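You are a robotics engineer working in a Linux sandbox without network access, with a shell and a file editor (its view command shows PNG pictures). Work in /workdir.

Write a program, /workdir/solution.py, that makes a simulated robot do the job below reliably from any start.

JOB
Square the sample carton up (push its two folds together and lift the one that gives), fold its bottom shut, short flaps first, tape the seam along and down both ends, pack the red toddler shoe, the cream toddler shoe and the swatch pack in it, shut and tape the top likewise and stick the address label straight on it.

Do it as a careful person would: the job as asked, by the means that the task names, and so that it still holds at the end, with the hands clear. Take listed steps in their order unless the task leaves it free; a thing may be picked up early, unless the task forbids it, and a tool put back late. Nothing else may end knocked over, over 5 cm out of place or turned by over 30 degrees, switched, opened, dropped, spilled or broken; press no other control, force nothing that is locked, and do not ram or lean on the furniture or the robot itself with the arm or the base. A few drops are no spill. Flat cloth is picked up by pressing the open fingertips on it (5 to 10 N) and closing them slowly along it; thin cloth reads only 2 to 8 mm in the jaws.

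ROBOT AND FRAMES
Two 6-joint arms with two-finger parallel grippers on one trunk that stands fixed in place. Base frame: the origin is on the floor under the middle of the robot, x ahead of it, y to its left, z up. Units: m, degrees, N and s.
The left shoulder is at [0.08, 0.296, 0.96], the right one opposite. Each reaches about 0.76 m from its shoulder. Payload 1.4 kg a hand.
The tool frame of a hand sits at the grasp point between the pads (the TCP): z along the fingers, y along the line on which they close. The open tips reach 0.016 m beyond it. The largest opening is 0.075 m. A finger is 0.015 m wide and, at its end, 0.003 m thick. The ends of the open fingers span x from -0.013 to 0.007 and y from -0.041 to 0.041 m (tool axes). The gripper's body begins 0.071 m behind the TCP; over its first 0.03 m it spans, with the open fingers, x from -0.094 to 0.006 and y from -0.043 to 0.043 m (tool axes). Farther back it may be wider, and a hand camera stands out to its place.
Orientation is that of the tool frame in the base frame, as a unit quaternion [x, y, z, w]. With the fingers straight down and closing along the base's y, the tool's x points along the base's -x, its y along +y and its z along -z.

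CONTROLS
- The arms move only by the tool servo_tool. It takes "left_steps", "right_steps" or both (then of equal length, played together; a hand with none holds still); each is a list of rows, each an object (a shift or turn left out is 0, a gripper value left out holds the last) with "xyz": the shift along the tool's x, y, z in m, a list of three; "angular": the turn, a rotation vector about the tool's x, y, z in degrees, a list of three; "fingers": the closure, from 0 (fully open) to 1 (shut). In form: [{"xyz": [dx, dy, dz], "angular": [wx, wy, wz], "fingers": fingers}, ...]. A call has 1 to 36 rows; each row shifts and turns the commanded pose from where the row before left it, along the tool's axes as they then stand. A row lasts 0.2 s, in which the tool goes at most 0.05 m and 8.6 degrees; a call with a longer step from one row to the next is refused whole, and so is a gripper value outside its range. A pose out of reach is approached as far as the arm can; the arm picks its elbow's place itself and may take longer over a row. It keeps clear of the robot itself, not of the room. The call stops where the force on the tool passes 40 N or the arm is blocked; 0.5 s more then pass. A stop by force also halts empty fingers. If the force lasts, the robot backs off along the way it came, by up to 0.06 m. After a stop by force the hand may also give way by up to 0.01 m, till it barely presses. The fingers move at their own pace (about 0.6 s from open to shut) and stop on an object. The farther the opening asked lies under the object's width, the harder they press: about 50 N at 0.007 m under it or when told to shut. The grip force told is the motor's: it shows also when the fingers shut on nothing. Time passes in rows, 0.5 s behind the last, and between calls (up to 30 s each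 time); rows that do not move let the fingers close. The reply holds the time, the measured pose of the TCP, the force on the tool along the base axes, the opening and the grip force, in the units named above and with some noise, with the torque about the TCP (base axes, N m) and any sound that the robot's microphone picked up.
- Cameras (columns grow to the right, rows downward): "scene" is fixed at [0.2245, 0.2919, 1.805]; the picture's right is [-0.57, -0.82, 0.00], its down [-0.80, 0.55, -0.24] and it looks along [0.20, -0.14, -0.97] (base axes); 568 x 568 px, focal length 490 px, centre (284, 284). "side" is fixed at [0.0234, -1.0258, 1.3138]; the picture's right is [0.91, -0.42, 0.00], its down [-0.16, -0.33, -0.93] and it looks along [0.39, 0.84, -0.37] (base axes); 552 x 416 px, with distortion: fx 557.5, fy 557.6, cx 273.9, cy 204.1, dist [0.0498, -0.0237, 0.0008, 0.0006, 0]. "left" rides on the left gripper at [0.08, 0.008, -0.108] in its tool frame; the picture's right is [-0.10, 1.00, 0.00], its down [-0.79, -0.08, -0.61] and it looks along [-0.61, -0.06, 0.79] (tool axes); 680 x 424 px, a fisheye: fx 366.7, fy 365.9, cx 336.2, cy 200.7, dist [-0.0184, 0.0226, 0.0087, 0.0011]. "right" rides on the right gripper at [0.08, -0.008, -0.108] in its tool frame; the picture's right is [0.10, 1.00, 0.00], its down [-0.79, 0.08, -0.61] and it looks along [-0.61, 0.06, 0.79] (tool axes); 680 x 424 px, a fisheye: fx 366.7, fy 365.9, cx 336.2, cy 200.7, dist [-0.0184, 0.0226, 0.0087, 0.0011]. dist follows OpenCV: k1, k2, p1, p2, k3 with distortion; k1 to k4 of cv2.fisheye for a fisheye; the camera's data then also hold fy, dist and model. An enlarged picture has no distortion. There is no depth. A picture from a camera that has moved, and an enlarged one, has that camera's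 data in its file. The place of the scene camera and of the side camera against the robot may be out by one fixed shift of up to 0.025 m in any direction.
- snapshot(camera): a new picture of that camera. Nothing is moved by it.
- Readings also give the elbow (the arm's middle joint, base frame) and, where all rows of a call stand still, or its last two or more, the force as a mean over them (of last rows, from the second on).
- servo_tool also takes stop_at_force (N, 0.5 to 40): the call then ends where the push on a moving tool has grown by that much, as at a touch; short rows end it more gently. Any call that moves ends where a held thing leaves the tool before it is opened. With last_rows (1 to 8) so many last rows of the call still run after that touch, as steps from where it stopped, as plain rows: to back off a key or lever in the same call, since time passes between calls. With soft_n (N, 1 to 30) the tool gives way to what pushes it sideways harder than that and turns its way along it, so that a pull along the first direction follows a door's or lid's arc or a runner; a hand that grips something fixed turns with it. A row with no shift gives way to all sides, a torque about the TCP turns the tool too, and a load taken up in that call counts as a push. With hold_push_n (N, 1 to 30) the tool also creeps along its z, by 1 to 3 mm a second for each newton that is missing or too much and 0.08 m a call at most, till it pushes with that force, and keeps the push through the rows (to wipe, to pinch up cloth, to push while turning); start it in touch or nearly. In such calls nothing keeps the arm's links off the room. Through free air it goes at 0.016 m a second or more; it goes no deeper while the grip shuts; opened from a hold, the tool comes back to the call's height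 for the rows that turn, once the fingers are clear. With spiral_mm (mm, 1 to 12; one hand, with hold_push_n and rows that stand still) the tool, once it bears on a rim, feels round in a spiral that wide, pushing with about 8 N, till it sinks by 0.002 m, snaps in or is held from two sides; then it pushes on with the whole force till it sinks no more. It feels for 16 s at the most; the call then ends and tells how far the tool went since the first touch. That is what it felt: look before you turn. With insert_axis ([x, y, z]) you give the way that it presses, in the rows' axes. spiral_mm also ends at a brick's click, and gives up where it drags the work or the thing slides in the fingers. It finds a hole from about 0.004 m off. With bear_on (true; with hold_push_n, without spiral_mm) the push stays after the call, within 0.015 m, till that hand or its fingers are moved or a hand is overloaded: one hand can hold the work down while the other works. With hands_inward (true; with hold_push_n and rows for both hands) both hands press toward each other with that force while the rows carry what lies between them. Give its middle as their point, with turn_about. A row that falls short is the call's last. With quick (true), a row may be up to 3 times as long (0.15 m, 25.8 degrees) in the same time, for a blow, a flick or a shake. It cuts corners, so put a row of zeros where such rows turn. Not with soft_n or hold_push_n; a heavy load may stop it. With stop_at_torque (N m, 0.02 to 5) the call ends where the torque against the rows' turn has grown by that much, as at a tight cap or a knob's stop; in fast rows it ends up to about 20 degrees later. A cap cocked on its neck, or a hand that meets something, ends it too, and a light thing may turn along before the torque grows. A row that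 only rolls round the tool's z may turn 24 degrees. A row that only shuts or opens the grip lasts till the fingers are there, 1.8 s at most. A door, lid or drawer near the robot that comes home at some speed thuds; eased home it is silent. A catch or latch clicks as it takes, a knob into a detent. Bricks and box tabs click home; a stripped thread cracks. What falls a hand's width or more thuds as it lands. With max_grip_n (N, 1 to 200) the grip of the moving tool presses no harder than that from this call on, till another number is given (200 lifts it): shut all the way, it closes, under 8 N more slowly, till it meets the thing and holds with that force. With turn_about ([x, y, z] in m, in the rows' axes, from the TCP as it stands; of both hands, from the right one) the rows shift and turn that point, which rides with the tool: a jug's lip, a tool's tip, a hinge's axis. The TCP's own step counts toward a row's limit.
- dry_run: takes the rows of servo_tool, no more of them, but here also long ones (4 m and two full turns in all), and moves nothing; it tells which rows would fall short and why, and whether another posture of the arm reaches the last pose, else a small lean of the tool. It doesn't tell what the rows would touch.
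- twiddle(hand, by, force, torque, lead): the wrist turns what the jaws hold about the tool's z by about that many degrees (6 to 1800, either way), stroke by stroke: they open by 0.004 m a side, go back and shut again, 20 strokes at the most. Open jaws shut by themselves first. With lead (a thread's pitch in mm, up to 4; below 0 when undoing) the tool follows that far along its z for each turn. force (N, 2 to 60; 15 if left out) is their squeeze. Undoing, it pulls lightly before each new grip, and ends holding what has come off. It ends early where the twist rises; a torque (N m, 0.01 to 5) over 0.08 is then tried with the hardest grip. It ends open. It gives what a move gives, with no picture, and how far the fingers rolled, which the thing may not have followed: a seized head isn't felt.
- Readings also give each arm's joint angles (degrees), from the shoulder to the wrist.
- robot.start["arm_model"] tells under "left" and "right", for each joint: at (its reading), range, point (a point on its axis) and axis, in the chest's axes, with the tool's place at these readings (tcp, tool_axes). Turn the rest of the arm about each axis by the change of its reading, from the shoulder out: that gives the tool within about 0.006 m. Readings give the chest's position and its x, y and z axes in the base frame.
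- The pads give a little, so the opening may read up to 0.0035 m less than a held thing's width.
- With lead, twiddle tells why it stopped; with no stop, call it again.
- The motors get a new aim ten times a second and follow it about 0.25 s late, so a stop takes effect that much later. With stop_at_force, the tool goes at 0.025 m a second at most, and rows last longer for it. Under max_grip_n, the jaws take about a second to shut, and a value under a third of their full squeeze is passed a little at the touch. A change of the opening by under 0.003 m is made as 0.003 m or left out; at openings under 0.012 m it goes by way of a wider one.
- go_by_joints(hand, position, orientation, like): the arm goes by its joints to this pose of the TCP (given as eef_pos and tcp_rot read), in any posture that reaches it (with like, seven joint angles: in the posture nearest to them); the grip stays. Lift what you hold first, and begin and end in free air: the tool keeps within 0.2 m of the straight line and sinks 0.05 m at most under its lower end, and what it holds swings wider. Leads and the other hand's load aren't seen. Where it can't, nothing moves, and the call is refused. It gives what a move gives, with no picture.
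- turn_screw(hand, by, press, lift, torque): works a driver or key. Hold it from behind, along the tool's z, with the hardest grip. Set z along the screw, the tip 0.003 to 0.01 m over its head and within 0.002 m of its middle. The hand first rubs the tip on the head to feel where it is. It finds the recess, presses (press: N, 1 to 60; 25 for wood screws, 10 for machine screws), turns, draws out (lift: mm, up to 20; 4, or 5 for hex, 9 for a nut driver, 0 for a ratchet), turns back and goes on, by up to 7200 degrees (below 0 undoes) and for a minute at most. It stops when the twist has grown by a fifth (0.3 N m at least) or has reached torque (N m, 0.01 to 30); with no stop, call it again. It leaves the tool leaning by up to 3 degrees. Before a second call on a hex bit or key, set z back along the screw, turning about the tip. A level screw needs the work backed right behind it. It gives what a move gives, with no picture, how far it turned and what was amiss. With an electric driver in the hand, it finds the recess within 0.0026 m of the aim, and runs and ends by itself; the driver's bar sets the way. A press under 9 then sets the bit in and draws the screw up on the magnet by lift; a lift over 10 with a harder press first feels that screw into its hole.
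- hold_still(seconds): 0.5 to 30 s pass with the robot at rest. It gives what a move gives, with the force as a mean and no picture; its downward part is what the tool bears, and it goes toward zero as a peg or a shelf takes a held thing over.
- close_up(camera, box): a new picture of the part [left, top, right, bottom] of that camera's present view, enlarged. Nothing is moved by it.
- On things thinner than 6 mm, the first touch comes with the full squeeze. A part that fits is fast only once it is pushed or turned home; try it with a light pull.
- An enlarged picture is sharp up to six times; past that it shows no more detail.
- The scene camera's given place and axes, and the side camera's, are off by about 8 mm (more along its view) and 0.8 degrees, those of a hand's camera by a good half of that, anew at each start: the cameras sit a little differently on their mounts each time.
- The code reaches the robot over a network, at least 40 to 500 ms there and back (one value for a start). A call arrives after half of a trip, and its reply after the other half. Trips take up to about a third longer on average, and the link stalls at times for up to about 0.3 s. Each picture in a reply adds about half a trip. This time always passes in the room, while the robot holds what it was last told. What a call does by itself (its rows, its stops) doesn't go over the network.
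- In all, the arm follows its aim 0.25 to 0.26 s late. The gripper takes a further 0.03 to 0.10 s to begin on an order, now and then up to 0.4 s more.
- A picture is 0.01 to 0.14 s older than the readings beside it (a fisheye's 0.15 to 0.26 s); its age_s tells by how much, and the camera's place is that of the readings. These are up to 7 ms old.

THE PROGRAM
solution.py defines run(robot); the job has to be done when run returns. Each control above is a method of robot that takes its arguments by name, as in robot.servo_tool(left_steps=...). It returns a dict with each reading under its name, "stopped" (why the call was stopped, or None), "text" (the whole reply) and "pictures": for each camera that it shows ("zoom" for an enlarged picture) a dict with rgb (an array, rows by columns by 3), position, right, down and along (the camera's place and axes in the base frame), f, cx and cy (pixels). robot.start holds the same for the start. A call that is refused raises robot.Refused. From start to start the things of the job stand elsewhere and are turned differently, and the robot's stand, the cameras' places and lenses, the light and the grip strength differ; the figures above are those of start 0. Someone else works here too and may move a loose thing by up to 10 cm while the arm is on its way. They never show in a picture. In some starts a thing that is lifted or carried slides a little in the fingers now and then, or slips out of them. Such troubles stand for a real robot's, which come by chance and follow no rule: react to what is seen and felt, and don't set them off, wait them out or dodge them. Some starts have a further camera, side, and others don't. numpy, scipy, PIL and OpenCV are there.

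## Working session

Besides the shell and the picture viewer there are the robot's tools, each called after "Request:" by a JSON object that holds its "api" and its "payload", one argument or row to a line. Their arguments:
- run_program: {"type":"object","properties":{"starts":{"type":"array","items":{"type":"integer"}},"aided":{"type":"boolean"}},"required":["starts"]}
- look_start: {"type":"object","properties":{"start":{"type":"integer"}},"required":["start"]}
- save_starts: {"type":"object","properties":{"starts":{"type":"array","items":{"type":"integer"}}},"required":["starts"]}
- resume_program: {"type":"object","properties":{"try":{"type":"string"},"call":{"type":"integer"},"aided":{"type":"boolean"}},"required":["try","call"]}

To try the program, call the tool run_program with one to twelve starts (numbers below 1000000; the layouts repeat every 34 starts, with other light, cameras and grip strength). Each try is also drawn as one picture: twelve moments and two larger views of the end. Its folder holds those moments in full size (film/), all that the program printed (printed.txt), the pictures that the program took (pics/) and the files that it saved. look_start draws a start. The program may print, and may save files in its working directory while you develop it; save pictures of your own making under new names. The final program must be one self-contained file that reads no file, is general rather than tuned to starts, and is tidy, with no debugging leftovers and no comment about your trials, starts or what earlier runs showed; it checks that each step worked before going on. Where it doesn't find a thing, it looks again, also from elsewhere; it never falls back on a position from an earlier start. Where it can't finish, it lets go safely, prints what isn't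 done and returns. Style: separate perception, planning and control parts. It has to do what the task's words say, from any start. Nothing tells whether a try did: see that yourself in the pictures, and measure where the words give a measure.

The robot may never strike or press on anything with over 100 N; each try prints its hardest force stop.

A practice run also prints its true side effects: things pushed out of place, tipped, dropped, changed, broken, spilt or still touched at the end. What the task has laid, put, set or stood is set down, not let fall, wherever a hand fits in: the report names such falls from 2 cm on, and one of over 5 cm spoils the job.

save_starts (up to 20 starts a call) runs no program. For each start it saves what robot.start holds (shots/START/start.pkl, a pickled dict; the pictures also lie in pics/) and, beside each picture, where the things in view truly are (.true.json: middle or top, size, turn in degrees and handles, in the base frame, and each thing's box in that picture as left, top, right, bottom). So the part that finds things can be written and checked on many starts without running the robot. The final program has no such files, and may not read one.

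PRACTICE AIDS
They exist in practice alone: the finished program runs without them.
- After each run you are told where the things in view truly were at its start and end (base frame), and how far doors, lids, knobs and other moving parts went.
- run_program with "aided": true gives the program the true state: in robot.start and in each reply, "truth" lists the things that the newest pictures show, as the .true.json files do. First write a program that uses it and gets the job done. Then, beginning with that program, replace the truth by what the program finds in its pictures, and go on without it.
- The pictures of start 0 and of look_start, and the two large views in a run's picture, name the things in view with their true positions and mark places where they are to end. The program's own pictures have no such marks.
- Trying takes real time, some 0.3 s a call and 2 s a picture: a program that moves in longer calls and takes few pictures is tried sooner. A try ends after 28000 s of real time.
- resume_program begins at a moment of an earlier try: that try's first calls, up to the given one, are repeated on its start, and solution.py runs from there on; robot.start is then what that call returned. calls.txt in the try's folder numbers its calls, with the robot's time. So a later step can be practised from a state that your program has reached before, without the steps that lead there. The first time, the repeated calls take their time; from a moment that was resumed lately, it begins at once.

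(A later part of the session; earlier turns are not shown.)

```bash
cd /workdir && ls && wc -l src/* && cat mk.sh
```

```text
__pycache__
an
b.sh
bak
dev
last.sh
mk.sh
mont.py
pics
plot.py
py.sh
runs
shots
solution.py
sq.sh
src
start0
t.sh
u.sh
v.sh
   382 src/a_geometry.py
   515 src/b_perception.py
   781 src/c_planning.py
   201 src/d_control.py
   686 src/e_job.py
  2565 total
#!/bin/bash
cd /workdir; (cat src/[a-e]_*.py; echo "RES='$RES'.split(); STOP=${STOP:-99}; HELP=${HELP:-1}; SHOTS=${SHOTS:-1}; RETRY=${RETRY:-0}"; cat dev/h.py $EXTRA) > solution.py && python3 -m py_compile solution.py
```

```bash
cd /workdir && cat src/a_geometry.py src/b_perception.py
```

```text
"""Erects, packs, tapes and labels the sample carton with two soft arms.

Parts: GEOMETRY (frames, arm and work models), PERCEPTION (what the pictures show),
PLANNING (hand paths and their rating), CONTROL (driving the arms) and JOB (the steps and their checks).
Lengths are in m, angles in degrees, forces in N.
"""
import copy
import itertools
import math
import re
from contextlib import suppress
from dataclasses import dataclass, field, replace
from functools import partial

import cv2
import numpy as np
from scipy.ndimage import map_coordinates
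from scipy.optimize import least_squares
from scipy.spatial.transform import Rotation

# ======================================================================================================
# GEOMETRY
# ======================================================================================================

ZERO = np.zeros(3)
EYE = np.eye(3)
AHEAD, LEFTWARD, UP = EYE
TABLE = 0.74


class Trouble(Exception):
    """A step did not work out."""


def unit(vector):
    vector = np.asarray(vector, float)
    return vector / np.linalg.norm(vector)


def cos_sin(degrees):
    return math.cos(math.radians(degrees)), math.sin(math.radians(degrees))


def wrap(degrees, period=360):
    return (degrees + period / 2) % period - period / 2


def heading_of(vector):
    return math.degrees(math.atan2(vector[1], vector[0]))


def at_height(point, z):
    return np.array([point[0], point[1], z])


def turn(axis, degrees):
    """Rotation matrix about an axis, or a stack of them for an array of angles."""
    x, y, z = unit(axis)
    cross = np.array([[0, -z, y], [z, 0, -x], [-y, x, 0]])
    angle = np.radians(degrees)[..., None, None]
    return EYE + np.sin(angle) * cross + (1 - np.cos(angle)) * (cross @ cross)


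def yaw(degrees):
    c, s = cos_sin(degrees)
    return np.array([[c, -s, 0], [s, c, 0], [0, 0, 1]])


def rotvec(matrix):
    return np.degrees(Rotation.from_matrix(matrix).as_rotvec())


def from_rotvec(degrees):
    return Rotation.from_rotvec(np.radians(degrees)).as_matrix()


def angle_between(first, second):
    return math.degrees(math.acos(np.clip((np.sum(first * second) - 1) / 2, -1, 1)))


def slerp(first, second, share):
    return first @ from_rotvec(rotvec(first.T @ second) * share)


def tool_axes(z, x=None, y=None):
    """Tool orientation with the fingers along z and its x or y axis as near as can be to the one given."""
    z = unit(z)
    x = unit(np.cross(y, z)) if x is None else unit(x - z * np.dot(x, z))
    return np.column_stack([x, np.cross(z, x), z])


@dataclass
class Box:
    centre: np.ndarray
    axes: np.ndarray
    half: tuple

    def distance(self, points):
        """Signed distance of points from the box."""
        beyond = np.abs((points - self.centre) @ self.axes) - self.half
        return np.linalg.norm(beyond.clip(0), axis=-1) + beyond.max(-1).clip(None, 0)

    def corners(self):
        signs = np.array(list(itertools.product((-1, 1), repeat=3)))
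        return self.centre + (signs * self.half) @ self.axes.T


# --- The arms ---

SIDE = {'left': 1, 'right': -1}
JOINT_LOW = np.array([-148, -88, 2, -88, 2, -118.0])
JOINT_HIGH = np.array([173, 118, 175, 88, 178, 118.0])
SHOULDER_OFFSET, UPPER_ARM, FOREARM, FOREARM_CRANK, WRIST_LINK = 0.02, 0.264, 0.25224, 13.76, 0.0739
WRIST_TO_TCP = np.array([0.0441, 0, 0.1664])
TIPS = np.array([0, 0, 0.016])
FULL_OPENING = 0.075


def arm_base(hand):
    return np.array([0.06, 0.3 * SIDE[hand], 0.96])


def forward(hand, joints):
    """TCP, tool axes, elbow and end of the forearm for one or many sets of joint angles."""
    side = SIDE[hand]
    q = np.moveaxis(np.asarray(joints, float), -1, 0)
    swing = turn(UP, -side * q[0])
    out = swing[..., 0]

    def link(pitch):
        pitch = np.radians(pitch)[..., None]
        return out * np.sin(pitch) + UP * np.cos(pitch)

    elbow = arm_base(hand) + out * SHOULDER_OFFSET + UPPER_ARM * link(q[1])
    forearm_end = elbow + FOREARM * link(q[1] + q[2] - FOREARM_CRANK)
    pitch = q[1] + q[2] + q[3]
    axes = swing @ turn(LEFTWARD, pitch) @ turn(AHEAD, side * (90 - q[4])) @ turn(UP, -side * q[5])
    return forearm_end + WRIST_LINK * link(pitch) + axes @ WRIST_TO_TCP, axes, elbow, forearm_end


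def inverse(hand, tcp, axes):
    """Joint angles for one or many tool poses, and how many degrees they keep from the arm's limits."""
    side = SIDE[hand]
    wrist = tcp - axes @ WRIST_TO_TCP - arm_base(hand)
    swing = np.degrees(np.arctan2(wrist[..., 1], wrist[..., 0]))
    local = turn(UP, -swing) @ axes
    x, z = local[..., 0], local[..., 2]
    pitch = (np.arctan2(z[..., 0], z[..., 2]) + np.pi / 4) % (2 * np.pi) - np.pi / 4
    unrolled = np.stack([np.cos(pitch), 0 * pitch, -np.sin(pitch)], -1)
    roll = np.arctan2((x * np.cross(z, unrolled)).sum(-1), (x * unrolled).sum(-1))
    out = np.hypot(wrist[..., 0], wrist[..., 1]) - SHOULDER_OFFSET - WRIST_LINK * np.sin(pitch)
    rise = wrist[..., 2] - WRIST_LINK * np.cos(pitch)
    reach = np.hypot(out, rise)
    bend = np.arccos(np.clip((reach ** 2 - UPPER_ARM ** 2 - FOREARM ** 2) / (2 * UPPER_ARM * FOREARM), -1, 0.998))
    shoulder = np.arctan2(out, rise) - np.arctan2(FOREARM * np.sin(bend), UPPER_ARM + FOREARM * np.cos(bend))
    elbow = bend + math.radians(FOREARM_CRANK)
    sideways = np.pi / 2 + side * np.arcsin(np.clip(z[..., 1], -1, 1))
    joints = np.degrees(np.stack([0 * roll, shoulder, elbow, pitch - shoulder - elbow, sideways, -side * roll], -1))
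    joints[..., 0] = -side * swing
    slack = np.minimum(joints - JOINT_LOW, JOINT_HIGH - joints).min(-1)
    return joints, np.minimum(slack, (UPPER_ARM + FOREARM - 0.003 - reach) * 800)


def jacobian(hand, joints):
    """Motion of the tool (m and rad, base axes) for each radian of each joint."""
    tcp, axes, _, _ = forward(hand, joints + np.vstack([np.zeros(6), np.eye(6) * 0.01]))
    return np.vstack([(tcp[1:] - tcp[0]).T, np.radians(rotvec(axes[1:] @ axes[0].T)).T]) / math.radians(0.01)


@dataclass(frozen=True)
class Aim:
    """Brings the tool's point `at` to `point`, pushing there and bearing a weight that acts at `weight_at`."""
    point: np.ndarray
    axes: np.ndarray
    opening: float = 0.0
    push: np.ndarray = field(default_factory=ZERO.copy)
    at: np.ndarray = field(default_factory=TIPS.copy)
    weight: float = 0.0
    weight_at: np.ndarray = field(default_factory=ZERO.copy)

    @property
    def tcp(self):
        return self.point - self.axes @ self.at

    def shifted(self, by, **changes):
        return replace(self, point=self.point + by, **changes)

    def carried(self, old, new):
        """The same aim at work that has gone from one place to another."""
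        turned = yaw(new.heading - old.heading)
        return replace(self, point=at_height(new.centre + turned @ (self.point - old.centre), self.point[2]),
                       axes=turned @ self.axes, push=turned @ self.push)

    def toward(self, goal, share):
        start = self.tcp + self.axes @ goal.at
        return replace(goal, point=start + (goal.point - start) * share, axes=slerp(self.axes, goal.axes, share),
                       push=self.push + (goal.push - self.push) * share,
                       weight=self.weight + (goal.weight - self.weight) * share)


# --- The carton ---

LENGTH, WIDTH, HEIGHT, FLAP, BOARD = 0.24, 0.17, 0.101, 0.0855, 0.0036
OPEN, SPRUNG, SHUT = (0, 0, 0), (90, 50, 50), (90, 90, 90)


@dataclass(frozen=True)
class Placed:
    """Something that stands on the table; `along` is its long side."""
    centre: np.ndarray
    heading: float

    @property
    def axes(self):
        return yaw(self.heading)

    @property
    def along(self):
        return self.axes[:, 0]

    @property
    def across(self):
        return self.axes[:, 1]

    def spot(self, along, across, z):
        return at_height(self.centre + self.along * along + self.across * across, z)

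    def moved(self, dx, dy, turned=0):
        return replace(self, centre=self.centre + (dx, dy, 0), heading=self.heading + turned)

    def block(self, along, across, low, high):
        """The box that spans these ranges in the thing's own axes, with heights over the table."""
        return Box(self.spot(sum(along) / 2, sum(across) / 2, TABLE + (low + high) / 2), self.axes,
                   ((along[1] - along[0]) / 2, (across[1] - across[0]) / 2, (high - low) / 2))


class FlatCarton(Placed):
    """The carton before it is squared up; `along` runs from the fold that stays down to the one that gives."""
    HALF = (LENGTH + WIDTH) / 2

    def boxes(self):
        panels = []
        for size, along, height, slope, deep in ((LENGTH, -WIDTH, 0.002, 0, 0.137), (WIDTH, LENGTH, 0.005, 2, 0.133),
                                                 (WIDTH, -LENGTH, 0.009, 2, 0.133), (LENGTH, WIDTH, 0.012, 0, 0.137)):
            centre, axes = self.spot(along / 2, 0, TABLE + height), self.axes @ turn(LEFTWARD, -slope)
            panels += [Box(centre, axes, (size / 2, deep - FLAP, BOARD / 2)), Box(centre, axes, (size / 2 - 0.003, deep, BOARD / 2))]
        return panels


@dataclass(frozen=True)
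class Carton(Placed):
    """The squared carton; `along` runs from the left hand's end to the right hand's.

    `upper` and `lower` hold the angles of the (short, near, far) flaps; while the carton lies, `upper` is its near end.
    """
    upper: tuple = OPEN
    lower: tuple = OPEN
    lying: bool = False
    shear: float = 0.0

    @property
    def middle(self):
        if self.lying:
            return at_height(self.centre, TABLE + WIDTH / 2 * cos_sin(self.shear)[0] + BOARD)
        return at_height(self.centre, TABLE + HEIGHT / 2 + (FLAP if self.lower == OPEN else BOARD / 2))

    @property
    def balance_point(self):
        """The empty carton's centre of weight, which lies toward its open end."""
        return self.middle + (-self.across if self.lying else UP) * 0.013 * ((self.upper == OPEN) - (self.lower == OPEN))

    @property
    def rim(self):
        """Height of the upper long flaps' creases."""
        return self.middle[2] + HEIGHT / 2

    @property
    def top(self):
        return self.rim + BOARD / 2

    def tipped(self):
        """The carton after a quarter turn in which its near side goes up."""
        if self.lying:
            return replace(self, lying=False)
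        return replace(self, lying=True, upper=self.lower, lower=self.upper, shear=0.0)

    def flattened(self):
        """The lying carton as it would be if it fell flat."""
        return FlatCarton(self.spot(WIDTH / 2 * (1 + cos_sin(self.shear)[1]), 0, TABLE), self.heading)

    def on_flap(self, outward, angle, radius, gap=0.0):
        """A point over an upper flap, given the way that its wall faces, and the direction that folds the flap."""
        short = abs(outward @ self.along) > 0.5
        c, s = cos_sin(angle)
        crease = at_height(self.centre + outward * (LENGTH if short else WIDTH) / 2, self.rim - BOARD * short)
        folding = -UP * s - outward * c
        return crease + (UP * c - outward * s) * radius - folding * gap, folding

    def hollow(self):
        """The room between the walls and the open flaps."""
        return self.block((-LENGTH / 2, LENGTH / 2), (-WIDTH / 2, WIDTH / 2), 0, self.rim + FLAP - TABLE)

    def surround(self):
        """Thick walls round the hollow, which no part of a hand can straddle."""
        hollow = self.hollow()
        return [replace(hollow, centre=hollow.centre + sign * way) for sign in (1, -1) for way in (self.along * LENGTH, self.across * WIDTH)]

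    def boxes(self):
        side, tube = (UP, -self.across) if self.lying else (self.across, UP)
        side = turn(tube, self.shear) @ side
        panels = []
        for kind, run, size, offset in ((0, side, WIDTH, self.along * (LENGTH + BOARD) / 2),
                                        (1, self.along, LENGTH, side * (WIDTH + BOARD) / 2)):
            crease = HEIGHT / 2 - BOARD * (1 - kind)
            for sign in (1, -1):
                wall = self.middle + sign * offset
                inward = np.cross(tube, run) * (sign if kind == 0 else -sign)
                panels.append(Box(wall, np.column_stack([run, tube, inward]), (size / 2, crease, BOARD / 2)))
                for end, angles in ((tube, self.upper), (-tube, self.lower)):
                    c, s = cos_sin(angles[kind * (1 + (sign > 0))])
                    out = end * c + inward * s
                    panels.append(Box(wall + end * crease + out * FLAP / 2, np.column_stack([run, out, inward * c - end * s]),
                                      (size / 2 - 0.003, FLAP / 2, BOARD / 2)))
        return panels


# --- The other things ---

class Gun(Placed):
    """The tape gun lying on its side, head first; the points below are taken from its middle."""
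    MID_HEIGHT, GRIPPED, SQUEEZE = 0.029, (0.015, 0.028), 200
    HANDLE, ROLL, ROLLER = np.array([[-0.0868, -0.0175, 0], [0.026, 0.007, 0], [0.141, -0.050, 0]])
    ROLL_RADIUS, ROLLER_RADIUS = 0.0555, 0.012
    WEIGHT, WEIGHT_AT = 5.4, np.array([0.02, 0, 0])

    @property
    def middle(self):
        return at_height(self.centre, TABLE + self.MID_HEIGHT)

    def handle(self):
        return [Box(self.middle + self.axes @ self.HANDLE, self.axes, (0.0615, 0.0095, 0.014))]

    def boxes(self):
        roll = [Box(self.middle + self.axes @ self.ROLL, yaw(angle), (self.ROLL_RADIUS, 0.023, self.MID_HEIGHT))
                for angle in (0, 45, 90, 135)]
        return self.handle() + roll + [self.block((0.08, 0.154), (-0.063, 0.0), 0, 0.058)]


class OverturnedGun(Gun):
    """The tape gun lying on its other side."""

    @property
    def axes(self):
        return yaw(self.heading) @ turn(AHEAD, 180)


class Shoe(Placed):
    """`along` points to the toe, off whose dome the jaws would slide; GRIPS is where they hold (least, liked, most)."""
    SIZE, GRIPPED, SQUEEZE, GRIPS = (0.141, 0.05, 0.045), (0.026, 0.048), 25, (-0.024, -0.012, -0.003)

    def boxes(self):
        length, width, height = self.SIZE
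        return [self.block((-length / 2, length / 2), (-width / 2, width / 2), 0, height)]


class Swatch(Shoe):
    SIZE, GRIPPED, GRIPS = (0.075, 0.046, 0.025), (0.034, 0.056), (-0.018, 0, 0.018)


@dataclass(frozen=True)
class Label(Placed):
    """The label; `along` points to the end that stands out of its feeder, and rises by `slope` while it hangs from that end."""
    HALF, GRIPPED, SQUEEZE = (0.057, 0.038), (-0.001, 0.002), 200
    FEEDER_HEIGHT, DROOP = 0.075, 15
    slope: float = 0.0

    def sheet(self):
        return [Box(self.centre, self.axes @ turn(LEFTWARD, -self.slope), (*self.HALF, 0.0002))]

    def boxes(self):
        return self.sheet() + [self.block((-0.086, 0.034), (-0.06, 0.06), 0, self.FEEDER_HEIGHT)]


# ======================================================================================================
# PERCEPTION
# ======================================================================================================

BOX_EDGES = [(a, a + bit) for a in range(8) for bit in (1, 2, 4) if not a & bit]
< truncated lines 389-639 >
...hether its colour differs from the card's beside it."""
    def colour(along, offsets):
        points = [carton.spot(along + step, offset, z) for step in (-0.003, 0, 0.003) for offset in offsets]
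        return np.median([look.at(look.red, points), look.at(look.yellow, points)], axis=1)

    return [np.linalg.norm(colour(along, (-0.014, -0.008, 0.008, 0.014)) - colour(along, (-0.04, -0.034, 0.034, 0.04))) > 0.05
            for along in (np.arange(12) - 5.5) * LENGTH / 12]


def flap_angle(look, carton, outward):
    """How far the upper long flap on the side `outward` is folded, by where its free edge shows: 0 if none does, None if it is hidden."""
    spread = np.linspace(-0.46, 0.46, 23)[:, None] * carton.along * LENGTH
    contrasts = {}
    for angle in range(14, 66):
        edge = carton.on_flap(outward, angle, FLAP)[0] + spread
        edge = edge[look.at(look.hidden, edge) < 0.5]
        if len(edge) < 12:
            return None
        sides = [look.at(look.bright, edge + outward * step) for step in (-0.002, 0.002)]
        contrasts[angle] = np.median(np.abs(np.log(sides[0] / sides[1])))
    return max(contrasts, key=contrasts.get) if max(contrasts.values()) > 0.15 else 0


def find_gun(look):
    parts = [patch for patch in look.patches(look.clean(look.reddish, 0.002), TABLE + 0.04, 0.001) if in_reach(patch[1])]
    hubs = [place for _, place, length, width in parts if 0.06 < width and length < 0.095]
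    for (part, place, length, width), hub in itertools.product(parts, hubs):
        ahead, aside, _ = (hub.centre - place.centre) @ place.axes
        if 0.09 < length < 0.15 and width < 0.04 and 0.09 < abs(ahead) < 0.15 and 0.005 < abs(aside) < 0.045:
            gun = (Gun if aside * ahead > 0 else OverturnedGun)(place.centre, wrap(place.heading + 180 * (ahead < 0)))
            gun = replace(gun, centre=gun.centre - gun.axes @ Gun.HANDLE)
            x, agreement = look.fit(part, lambda x: nudged(gun, x).handle(), 3, reach=0.006)
            if agreement > 0.6:
                return nudged(gun, x)
    return None


def heel_share(look, shoe, mask):
    return look.at(mask, [shoe.spot(-back, aside, TABLE + 0.03) for back in np.linspace(0.01, 0.055, 10) for aside in (-0.008, 0, 0.008)]).mean()


def as_shoe(look, mask, insole=None):
    """The part of a mask that has the size of a shoe and covers the insole, which shows at the heel's end."""
    for part, place, length, width in look.patches(mask, TABLE + 0.02, 0.0035):
        if 0.125 < length < 0.16 and 0.041 < width < 0.068 and in_reach(place) and (insole is None or part[insole].mean() > 0.8):
            points = look.view.on_level(np.argwhere(part)[:, ::-1], TABLE + 0.02)[:, :2]
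            shoe = Shoe(place.centre, heading_of(np.linalg.eigh(np.cov(points.T))[1][:, 1]))
            shoe = replace(shoe, centre=shoe.centre + shoe.across * ((points.mean(0) - shoe.centre[:2]) @ shoe.across[:2]))
            return max((shoe, shoe.moved(0, 0, 180)), key=lambda shoe: heel_share(look, shoe, ~look.reddish if insole is None else insole))
    return None


def find_red_shoe(look):
    """Its brown insole tells it from the gun's handle."""
    uppers = [hull(part) for part, *_ in look.patches(look.clean(look.reddish, gaps=0.004), TABLE + 0.02, 0.0015)]
    for mask in [look.reddish | look.brown, look.reddish | look.brown & look.clean(look.reddish, gaps=0.025), *uppers]:
        shoe = as_shoe(look, look.clean(look.clean(mask, gaps=0.004), 0.004))
        if shoe and heel_share(look, shoe, ~look.reddish) > 0.3:
            return shoe
    return None


def find_cream_shoe(look):
    """Its brown insole tells where it is; a little more yellow than the table, or a sharp edge, tells its outline."""
    yellow = cv2.GaussianBlur(look.yellow, (0, 0), 1.5)
    edge = np.abs(cv2.GaussianBlur(look.bright, (0, 0), 3) - look.bright)
    for insole, place, length, width in look.patches(look.clean(look.brown, 0.002, 0.002), TABLE + 0.025, 0.0005):
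        rim = morph(insole, cv2.MORPH_DILATE, 0.008 / look.view.pixel_size(place.centre)) & ~insole
        if length < 0.095 and width < 0.045 and length > 1.6 * width and in_reach(place) and look.reddish[rim].mean() < 0.1:
            table = np.median(look.at(yellow, place.centre + turn(UP, np.arange(0, 360, 10)) @ (0.07, 0, 0)))
            for step, sharp in itertools.product((0.04, 0.03, 0.055, 0.022), (0.06, 0.035)):
                shoe = as_shoe(look, look.clean(np.any(list(itertools.islice(blobs(look.clean(
                    (yellow > table + step) | (edge > sharp) | insole, gaps=0.002)), 12)), axis=0), 0.007), insole)
                if shoe:
                    return shoe
    return None


def find_swatch(look):
    """The pack is blue at both ends of its white band."""
    mask = look.clean(look.blue, 0.002)
    ends = [patch for patch in look.patches(mask, TABLE + Swatch.SIZE[2], 0.0003) if in_reach(patch[1]) and patch[2] < 0.09]
    for first, second in itertools.combinations_with_replacement(ends, 2):
        _, place, length, width = next(look.patches(hull(first[0] | second[0]), TABLE + Swatch.SIZE[2]))
        if abs(length - Swatch.SIZE[0]) < 0.012 and abs(width - Swatch.SIZE[1]) < 0.012:
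            return Swatch(place.centre, place.heading)
    return None


def find_label_on_feeder(look):
    """The label is the bright tongue that reaches into the dark top of the feeder."""
    top = TABLE + Label.FEEDER_HEIGHT
    dark = look.clean(look.dark, 0.004)
    for part, place, length, width in look.patches(dark, top, 0.004):
        if not (length < 0.19 and width > 0.1 and in_reach(place)):
            continue
        for _, tongue, _, _ in look.patches(look.clean(hull(part) & ~part, 0.01), top, 0.004):
            labels = [Label(tongue.centre, wrap(tongue.heading + quarter)) for quarter in (0, 90, 180, 270)]
            label = min(labels, key=lambda label: look.at(part, [label.spot(out, aside, top) for out in (0.046, 0.051, 0.056)
                                                                 for aside in (-0.02, 0, 0.02)]).mean())
            label = replace(label, centre=label.spot(0.012, 0, top))
            free_end = look.view.silhouette([label.block((0.025, 0.1), (-0.07, 0.07), 0.074, 0.076)])
            shown = copy.copy(look)
            shown.hidden = look.hidden | free_end
            x, agreement = shown.fit(~part, lambda x: nudged(label, x).sheet(), 3, reach=0.006)
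            if agreement > 0.75:
                return nudged(label, x)
    return None


def find_label_over_carton(look, expected):
    white = (look.red + look.yellow < 0.18) & (look.bright > 0.5) & look.clean(look.brown, gaps=0.05)
    mask = look.clean(look.clean(white, gaps=0.004), 0.004)
    x, agreement = look.fit(mask, lambda x: nudged(expected, x).sheet(), 3)
    return nudged(expected, x) if agreement > 0.55 else None


def is_background(views):
    """Whether a point of the tool shows the table in a hand's first view and card in its second, rather than a held thing."""
    first, second = (cv2.getRectSubPix(view.rgb, (15, 9), view.project(point).tolist()).mean((0, 1)) + 4 for view, point in views)
    red, _, blue = second / first
    return first[2] > 0.5 * np.percentile(views[0][0].rgb[..., 2], 90) and blue < 0.6 and red > 1.2 * blue


def find_table_edge(look):
    """The table's front edge, as x = slope * y + offset."""
    xs, ys = np.arange(0.55, 0.1, -0.004), np.arange(-0.26, 0.1, 0.02)
    covered = look.clean((look.bright > 0.62) | look.brown | look.reddish, gaps=0.01)
    ends = np.array([xs[np.argmin(np.r_[look.at(covered, [(x, y, TABLE) for x in xs[:-1]]) > 0.5, False])] for y in ys])
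    slope = np.median((ends[8:] - ends[:-8]) / (ys[8:] - ys[:-8]))
    return slope, np.median(ends - slope * ys)


def find_fingertips(looks, camera):
    """The open fingertips in a hand's camera (placed in the tool frame): the top of what is dark in all of its looks."""
    fingers = morph(np.max([look.bright for look in looks], axis=0) < 0.42, cv2.MORPH_OPEN, 1)
    expected = camera.project(Calibration.FINGERTIPS)
    rows, columns = np.nonzero(np.any([part for part in itertools.islice(blobs(fingers), 2) if part[-60:].any()] or [fingers], axis=0))
    tips = []
    for column, _ in expected:
        near = np.abs(columns - column) < 70
        if not near.any():
            return None
        end = near & (rows < rows[near].min() + 3)
        tips.append((columns[end].mean(), rows[near].min() - 0.5))
    return np.array(tips) if np.abs(tips - expected).max() < 65 else None


class Calibration:
    """Finds the errors of the arms' readings and of the cameras' places from the flat carton's outline in many looks."""
    FINGERTIPS = np.array([[0.005, -0.039, 0.016], [0.005, 0.039, 0.016]])
    FLAT_SPREAD = [0.03, 0.03, 3]
    SCENE_SPREAD = [0.014] * 3 + [0.6] * 3 + [1]
    HAND_SPREAD = [0.8, 0.8, 0.8, 2.5, 2.5, 2.5] + [0.006] * 3 + [0.005, 0.005, 0.011] + [0.4] * 3 + [1]

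    def __init__(self, flat, scene_look, hand_looks):
        """hand_looks holds for each hand a list of (look, joint angles)."""
        self.start, self.scene_look, self.hand_looks = flat, scene_look, hand_looks
        self.spread = np.array(self.FLAT_SPREAD + self.SCENE_SPREAD + self.HAND_SPREAD * 2)
        self.cameras, self.tips = {}, {}
        for hand, looks in hand_looks.items():
            view, (tcp, axes, _, _) = looks[0][0].view, forward(hand, looks[0][1])
            self.cameras[hand] = view.placed(axes.T @ (view.origin - tcp), axes.T @ view.axes)
            self.tips[hand] = find_fingertips([look for look, _ in looks], self.cameras[hand])
        self.looks = [scene_look] + [look for hand in SIDE for look, _ in hand_looks[hand]]
        self._unpack(np.zeros(len(self.spread)))
        self.distances = [signed_distance(self._carton_mask(look)) for look in self.looks]

    def _carton_mask(self, look):
        expected = look.view.silhouette(self.start.boxes())
        mask = morph(morph(look.card, cv2.MORPH_OPEN, 3), cv2.MORPH_CLOSE, 5)
        return np.any([part for part in itertools.islice(blobs(mask), 4) if expected[part].mean() > 0.4] or [mask], axis=0)

    def _unpack(self, x):
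        flat, scene, *hands = np.split(x * self.spread, (3, 10, 26))
        self.flat = self.start.moved(*flat)
        self.scene_error = scene[:3], from_rotvec(scene[3:6])
        view = self.scene_look.view
        self.views = [view.placed(view.origin + scene[:3], self.scene_error[1] @ view.axes)]
        self.arm_error, self.mount_error, self.tip_misfit, self.spills = {}, {}, [], [scene[6]]
        for hand, values in zip(SIDE, hands):
            offsets, shift, slide, twist, spill = np.split(values, (6, 9, 12, 15))
            self.spills += [*spill] * len(self.hand_looks[hand])
            self.arm_error[hand] = offsets, shift
            camera = self.cameras[hand]
            camera = camera.placed(camera.origin + camera.axes @ slide, camera.axes @ from_rotvec(twist))
            self.mount_error[hand] = camera.origin - self.cameras[hand].origin, camera.axes @ self.cameras[hand].axes.T
            tcps, frames, _, _ = forward(hand, np.array([joints for _, joints in self.hand_looks[hand]]) + offsets)
            self.views += [camera.placed(tcp + shift + axes @ camera.origin, axes @ camera.axes) for tcp, axes in zip(tcps, frames)]
            if self.tips[hand] is not None:
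                self.tip_misfit.append((camera.project(self.FINGERTIPS) - self.tips[hand]).ravel() / 3)

    def solve(self):
        """Sets flat, scene_error, arm_error and mount_error; gives the share of all outlines that agrees."""
        x = np.zeros(len(self.spread))
        covers = [signed_distance(morph(look.dark, cv2.MORPH_OPEN, 5) | look.hidden) for look in self.looks]
        for scale in (40, 20, 8, 3, 1.5):
            points = edge_points(self.flat.boxes())
            chosen = [outline_of(view, self.flat.boxes()) & (sample(cover, view.project(points)) > min(scale, 15) + 3)
                      for view, cover in zip(self.views, covers)]

            def misfit(x):
                self._unpack(x)
                points = edge_points(self.flat.boxes())
                return np.concatenate([sample(distance, view.project(points[seen])) + spill
                                       for view, distance, spill, seen in zip(self.views, self.distances, self.spills, chosen)])

            def residuals(x):
                off = misfit(x)
                return np.concatenate([0.25 * off / np.sqrt(1 + (off / scale) ** 2) / max(1, scale / 4), *self.tip_misfit, x])

            x = least_squares(residuals, x, max_nfev=8, ftol=2e-3).x
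            off = misfit(x)
        return float(np.mean(np.abs(off) < 2.5))


class Eyes:
    """Takes the pictures, with the measured errors of the cameras' places taken out."""

    def __init__(self, robot):
        self.robot = robot
        self.scene = View(robot.start['pictures']['scene'])
        self.white = table_white(self.scene)
        self.scene_error = ZERO, EYE
        self.mount_error = {hand: (ZERO, EYE) for hand in SIDE}

    def overview(self, balls):
        self.scene = View(self.robot.snapshot(camera='scene')['pictures']['scene'])
        self.white = table_white(self.scene)
        return Look(self._righted(self.scene), self.white, balls)

    def zoom(self, centre, radius, balls):
        view = self._righted(self.scene)
        middle, half = view.project(centre), radius / view.pixel_size(centre)
        size = np.array(view.rgb.shape[1::-1])
        box = np.r_[np.clip(middle - half, 0, size - 20), np.clip(middle + half, 20, size)].round().astype(int)
        return Look(self._righted(View(self.robot.close_up(camera='scene', box=box.tolist())['pictures']['zoom'])), self.white, balls)

    def as_read(self, hand):
        """A hand camera's look, from where the readings put it."""
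        view = View(self.robot.snapshot(camera=hand)['pictures'][hand])
        return Look(view, table_white(view))

    def hand_view(self, hand, pose, read_pose):
        (tcp, axes), (read_tcp, read_axes), (slide, twist) = pose, read_pose, self.mount_error[hand]
        view = View(self.robot.snapshot(camera=hand)['pictures'][hand])
        return view.placed(tcp + axes @ (read_axes.T @ (view.origin - read_tcp) + slide), axes @ twist @ read_axes.T @ view.axes)

    @staticmethod
    def from_above(view):
        """A hand camera's look, redrawn as if that camera looked straight down."""
        down = View(dict(rgb=view.rgb, position=view.origin, right=-LEFTWARD, down=-AHEAD, along=-UP, f=420, cx=360, cy=360))
        pixels = view.project(down.on_level(np.indices((720, 720)).T, TABLE))
        down.rgb = cv2.remap(view.rgb, pixels.astype(np.float32), None, cv2.INTER_LINEAR)
        return Look(down, table_white(view))

    def _righted(self, view):
        shift, twist = self.scene_error
        return view.placed(view.origin + shift, twist @ view.axes)
```

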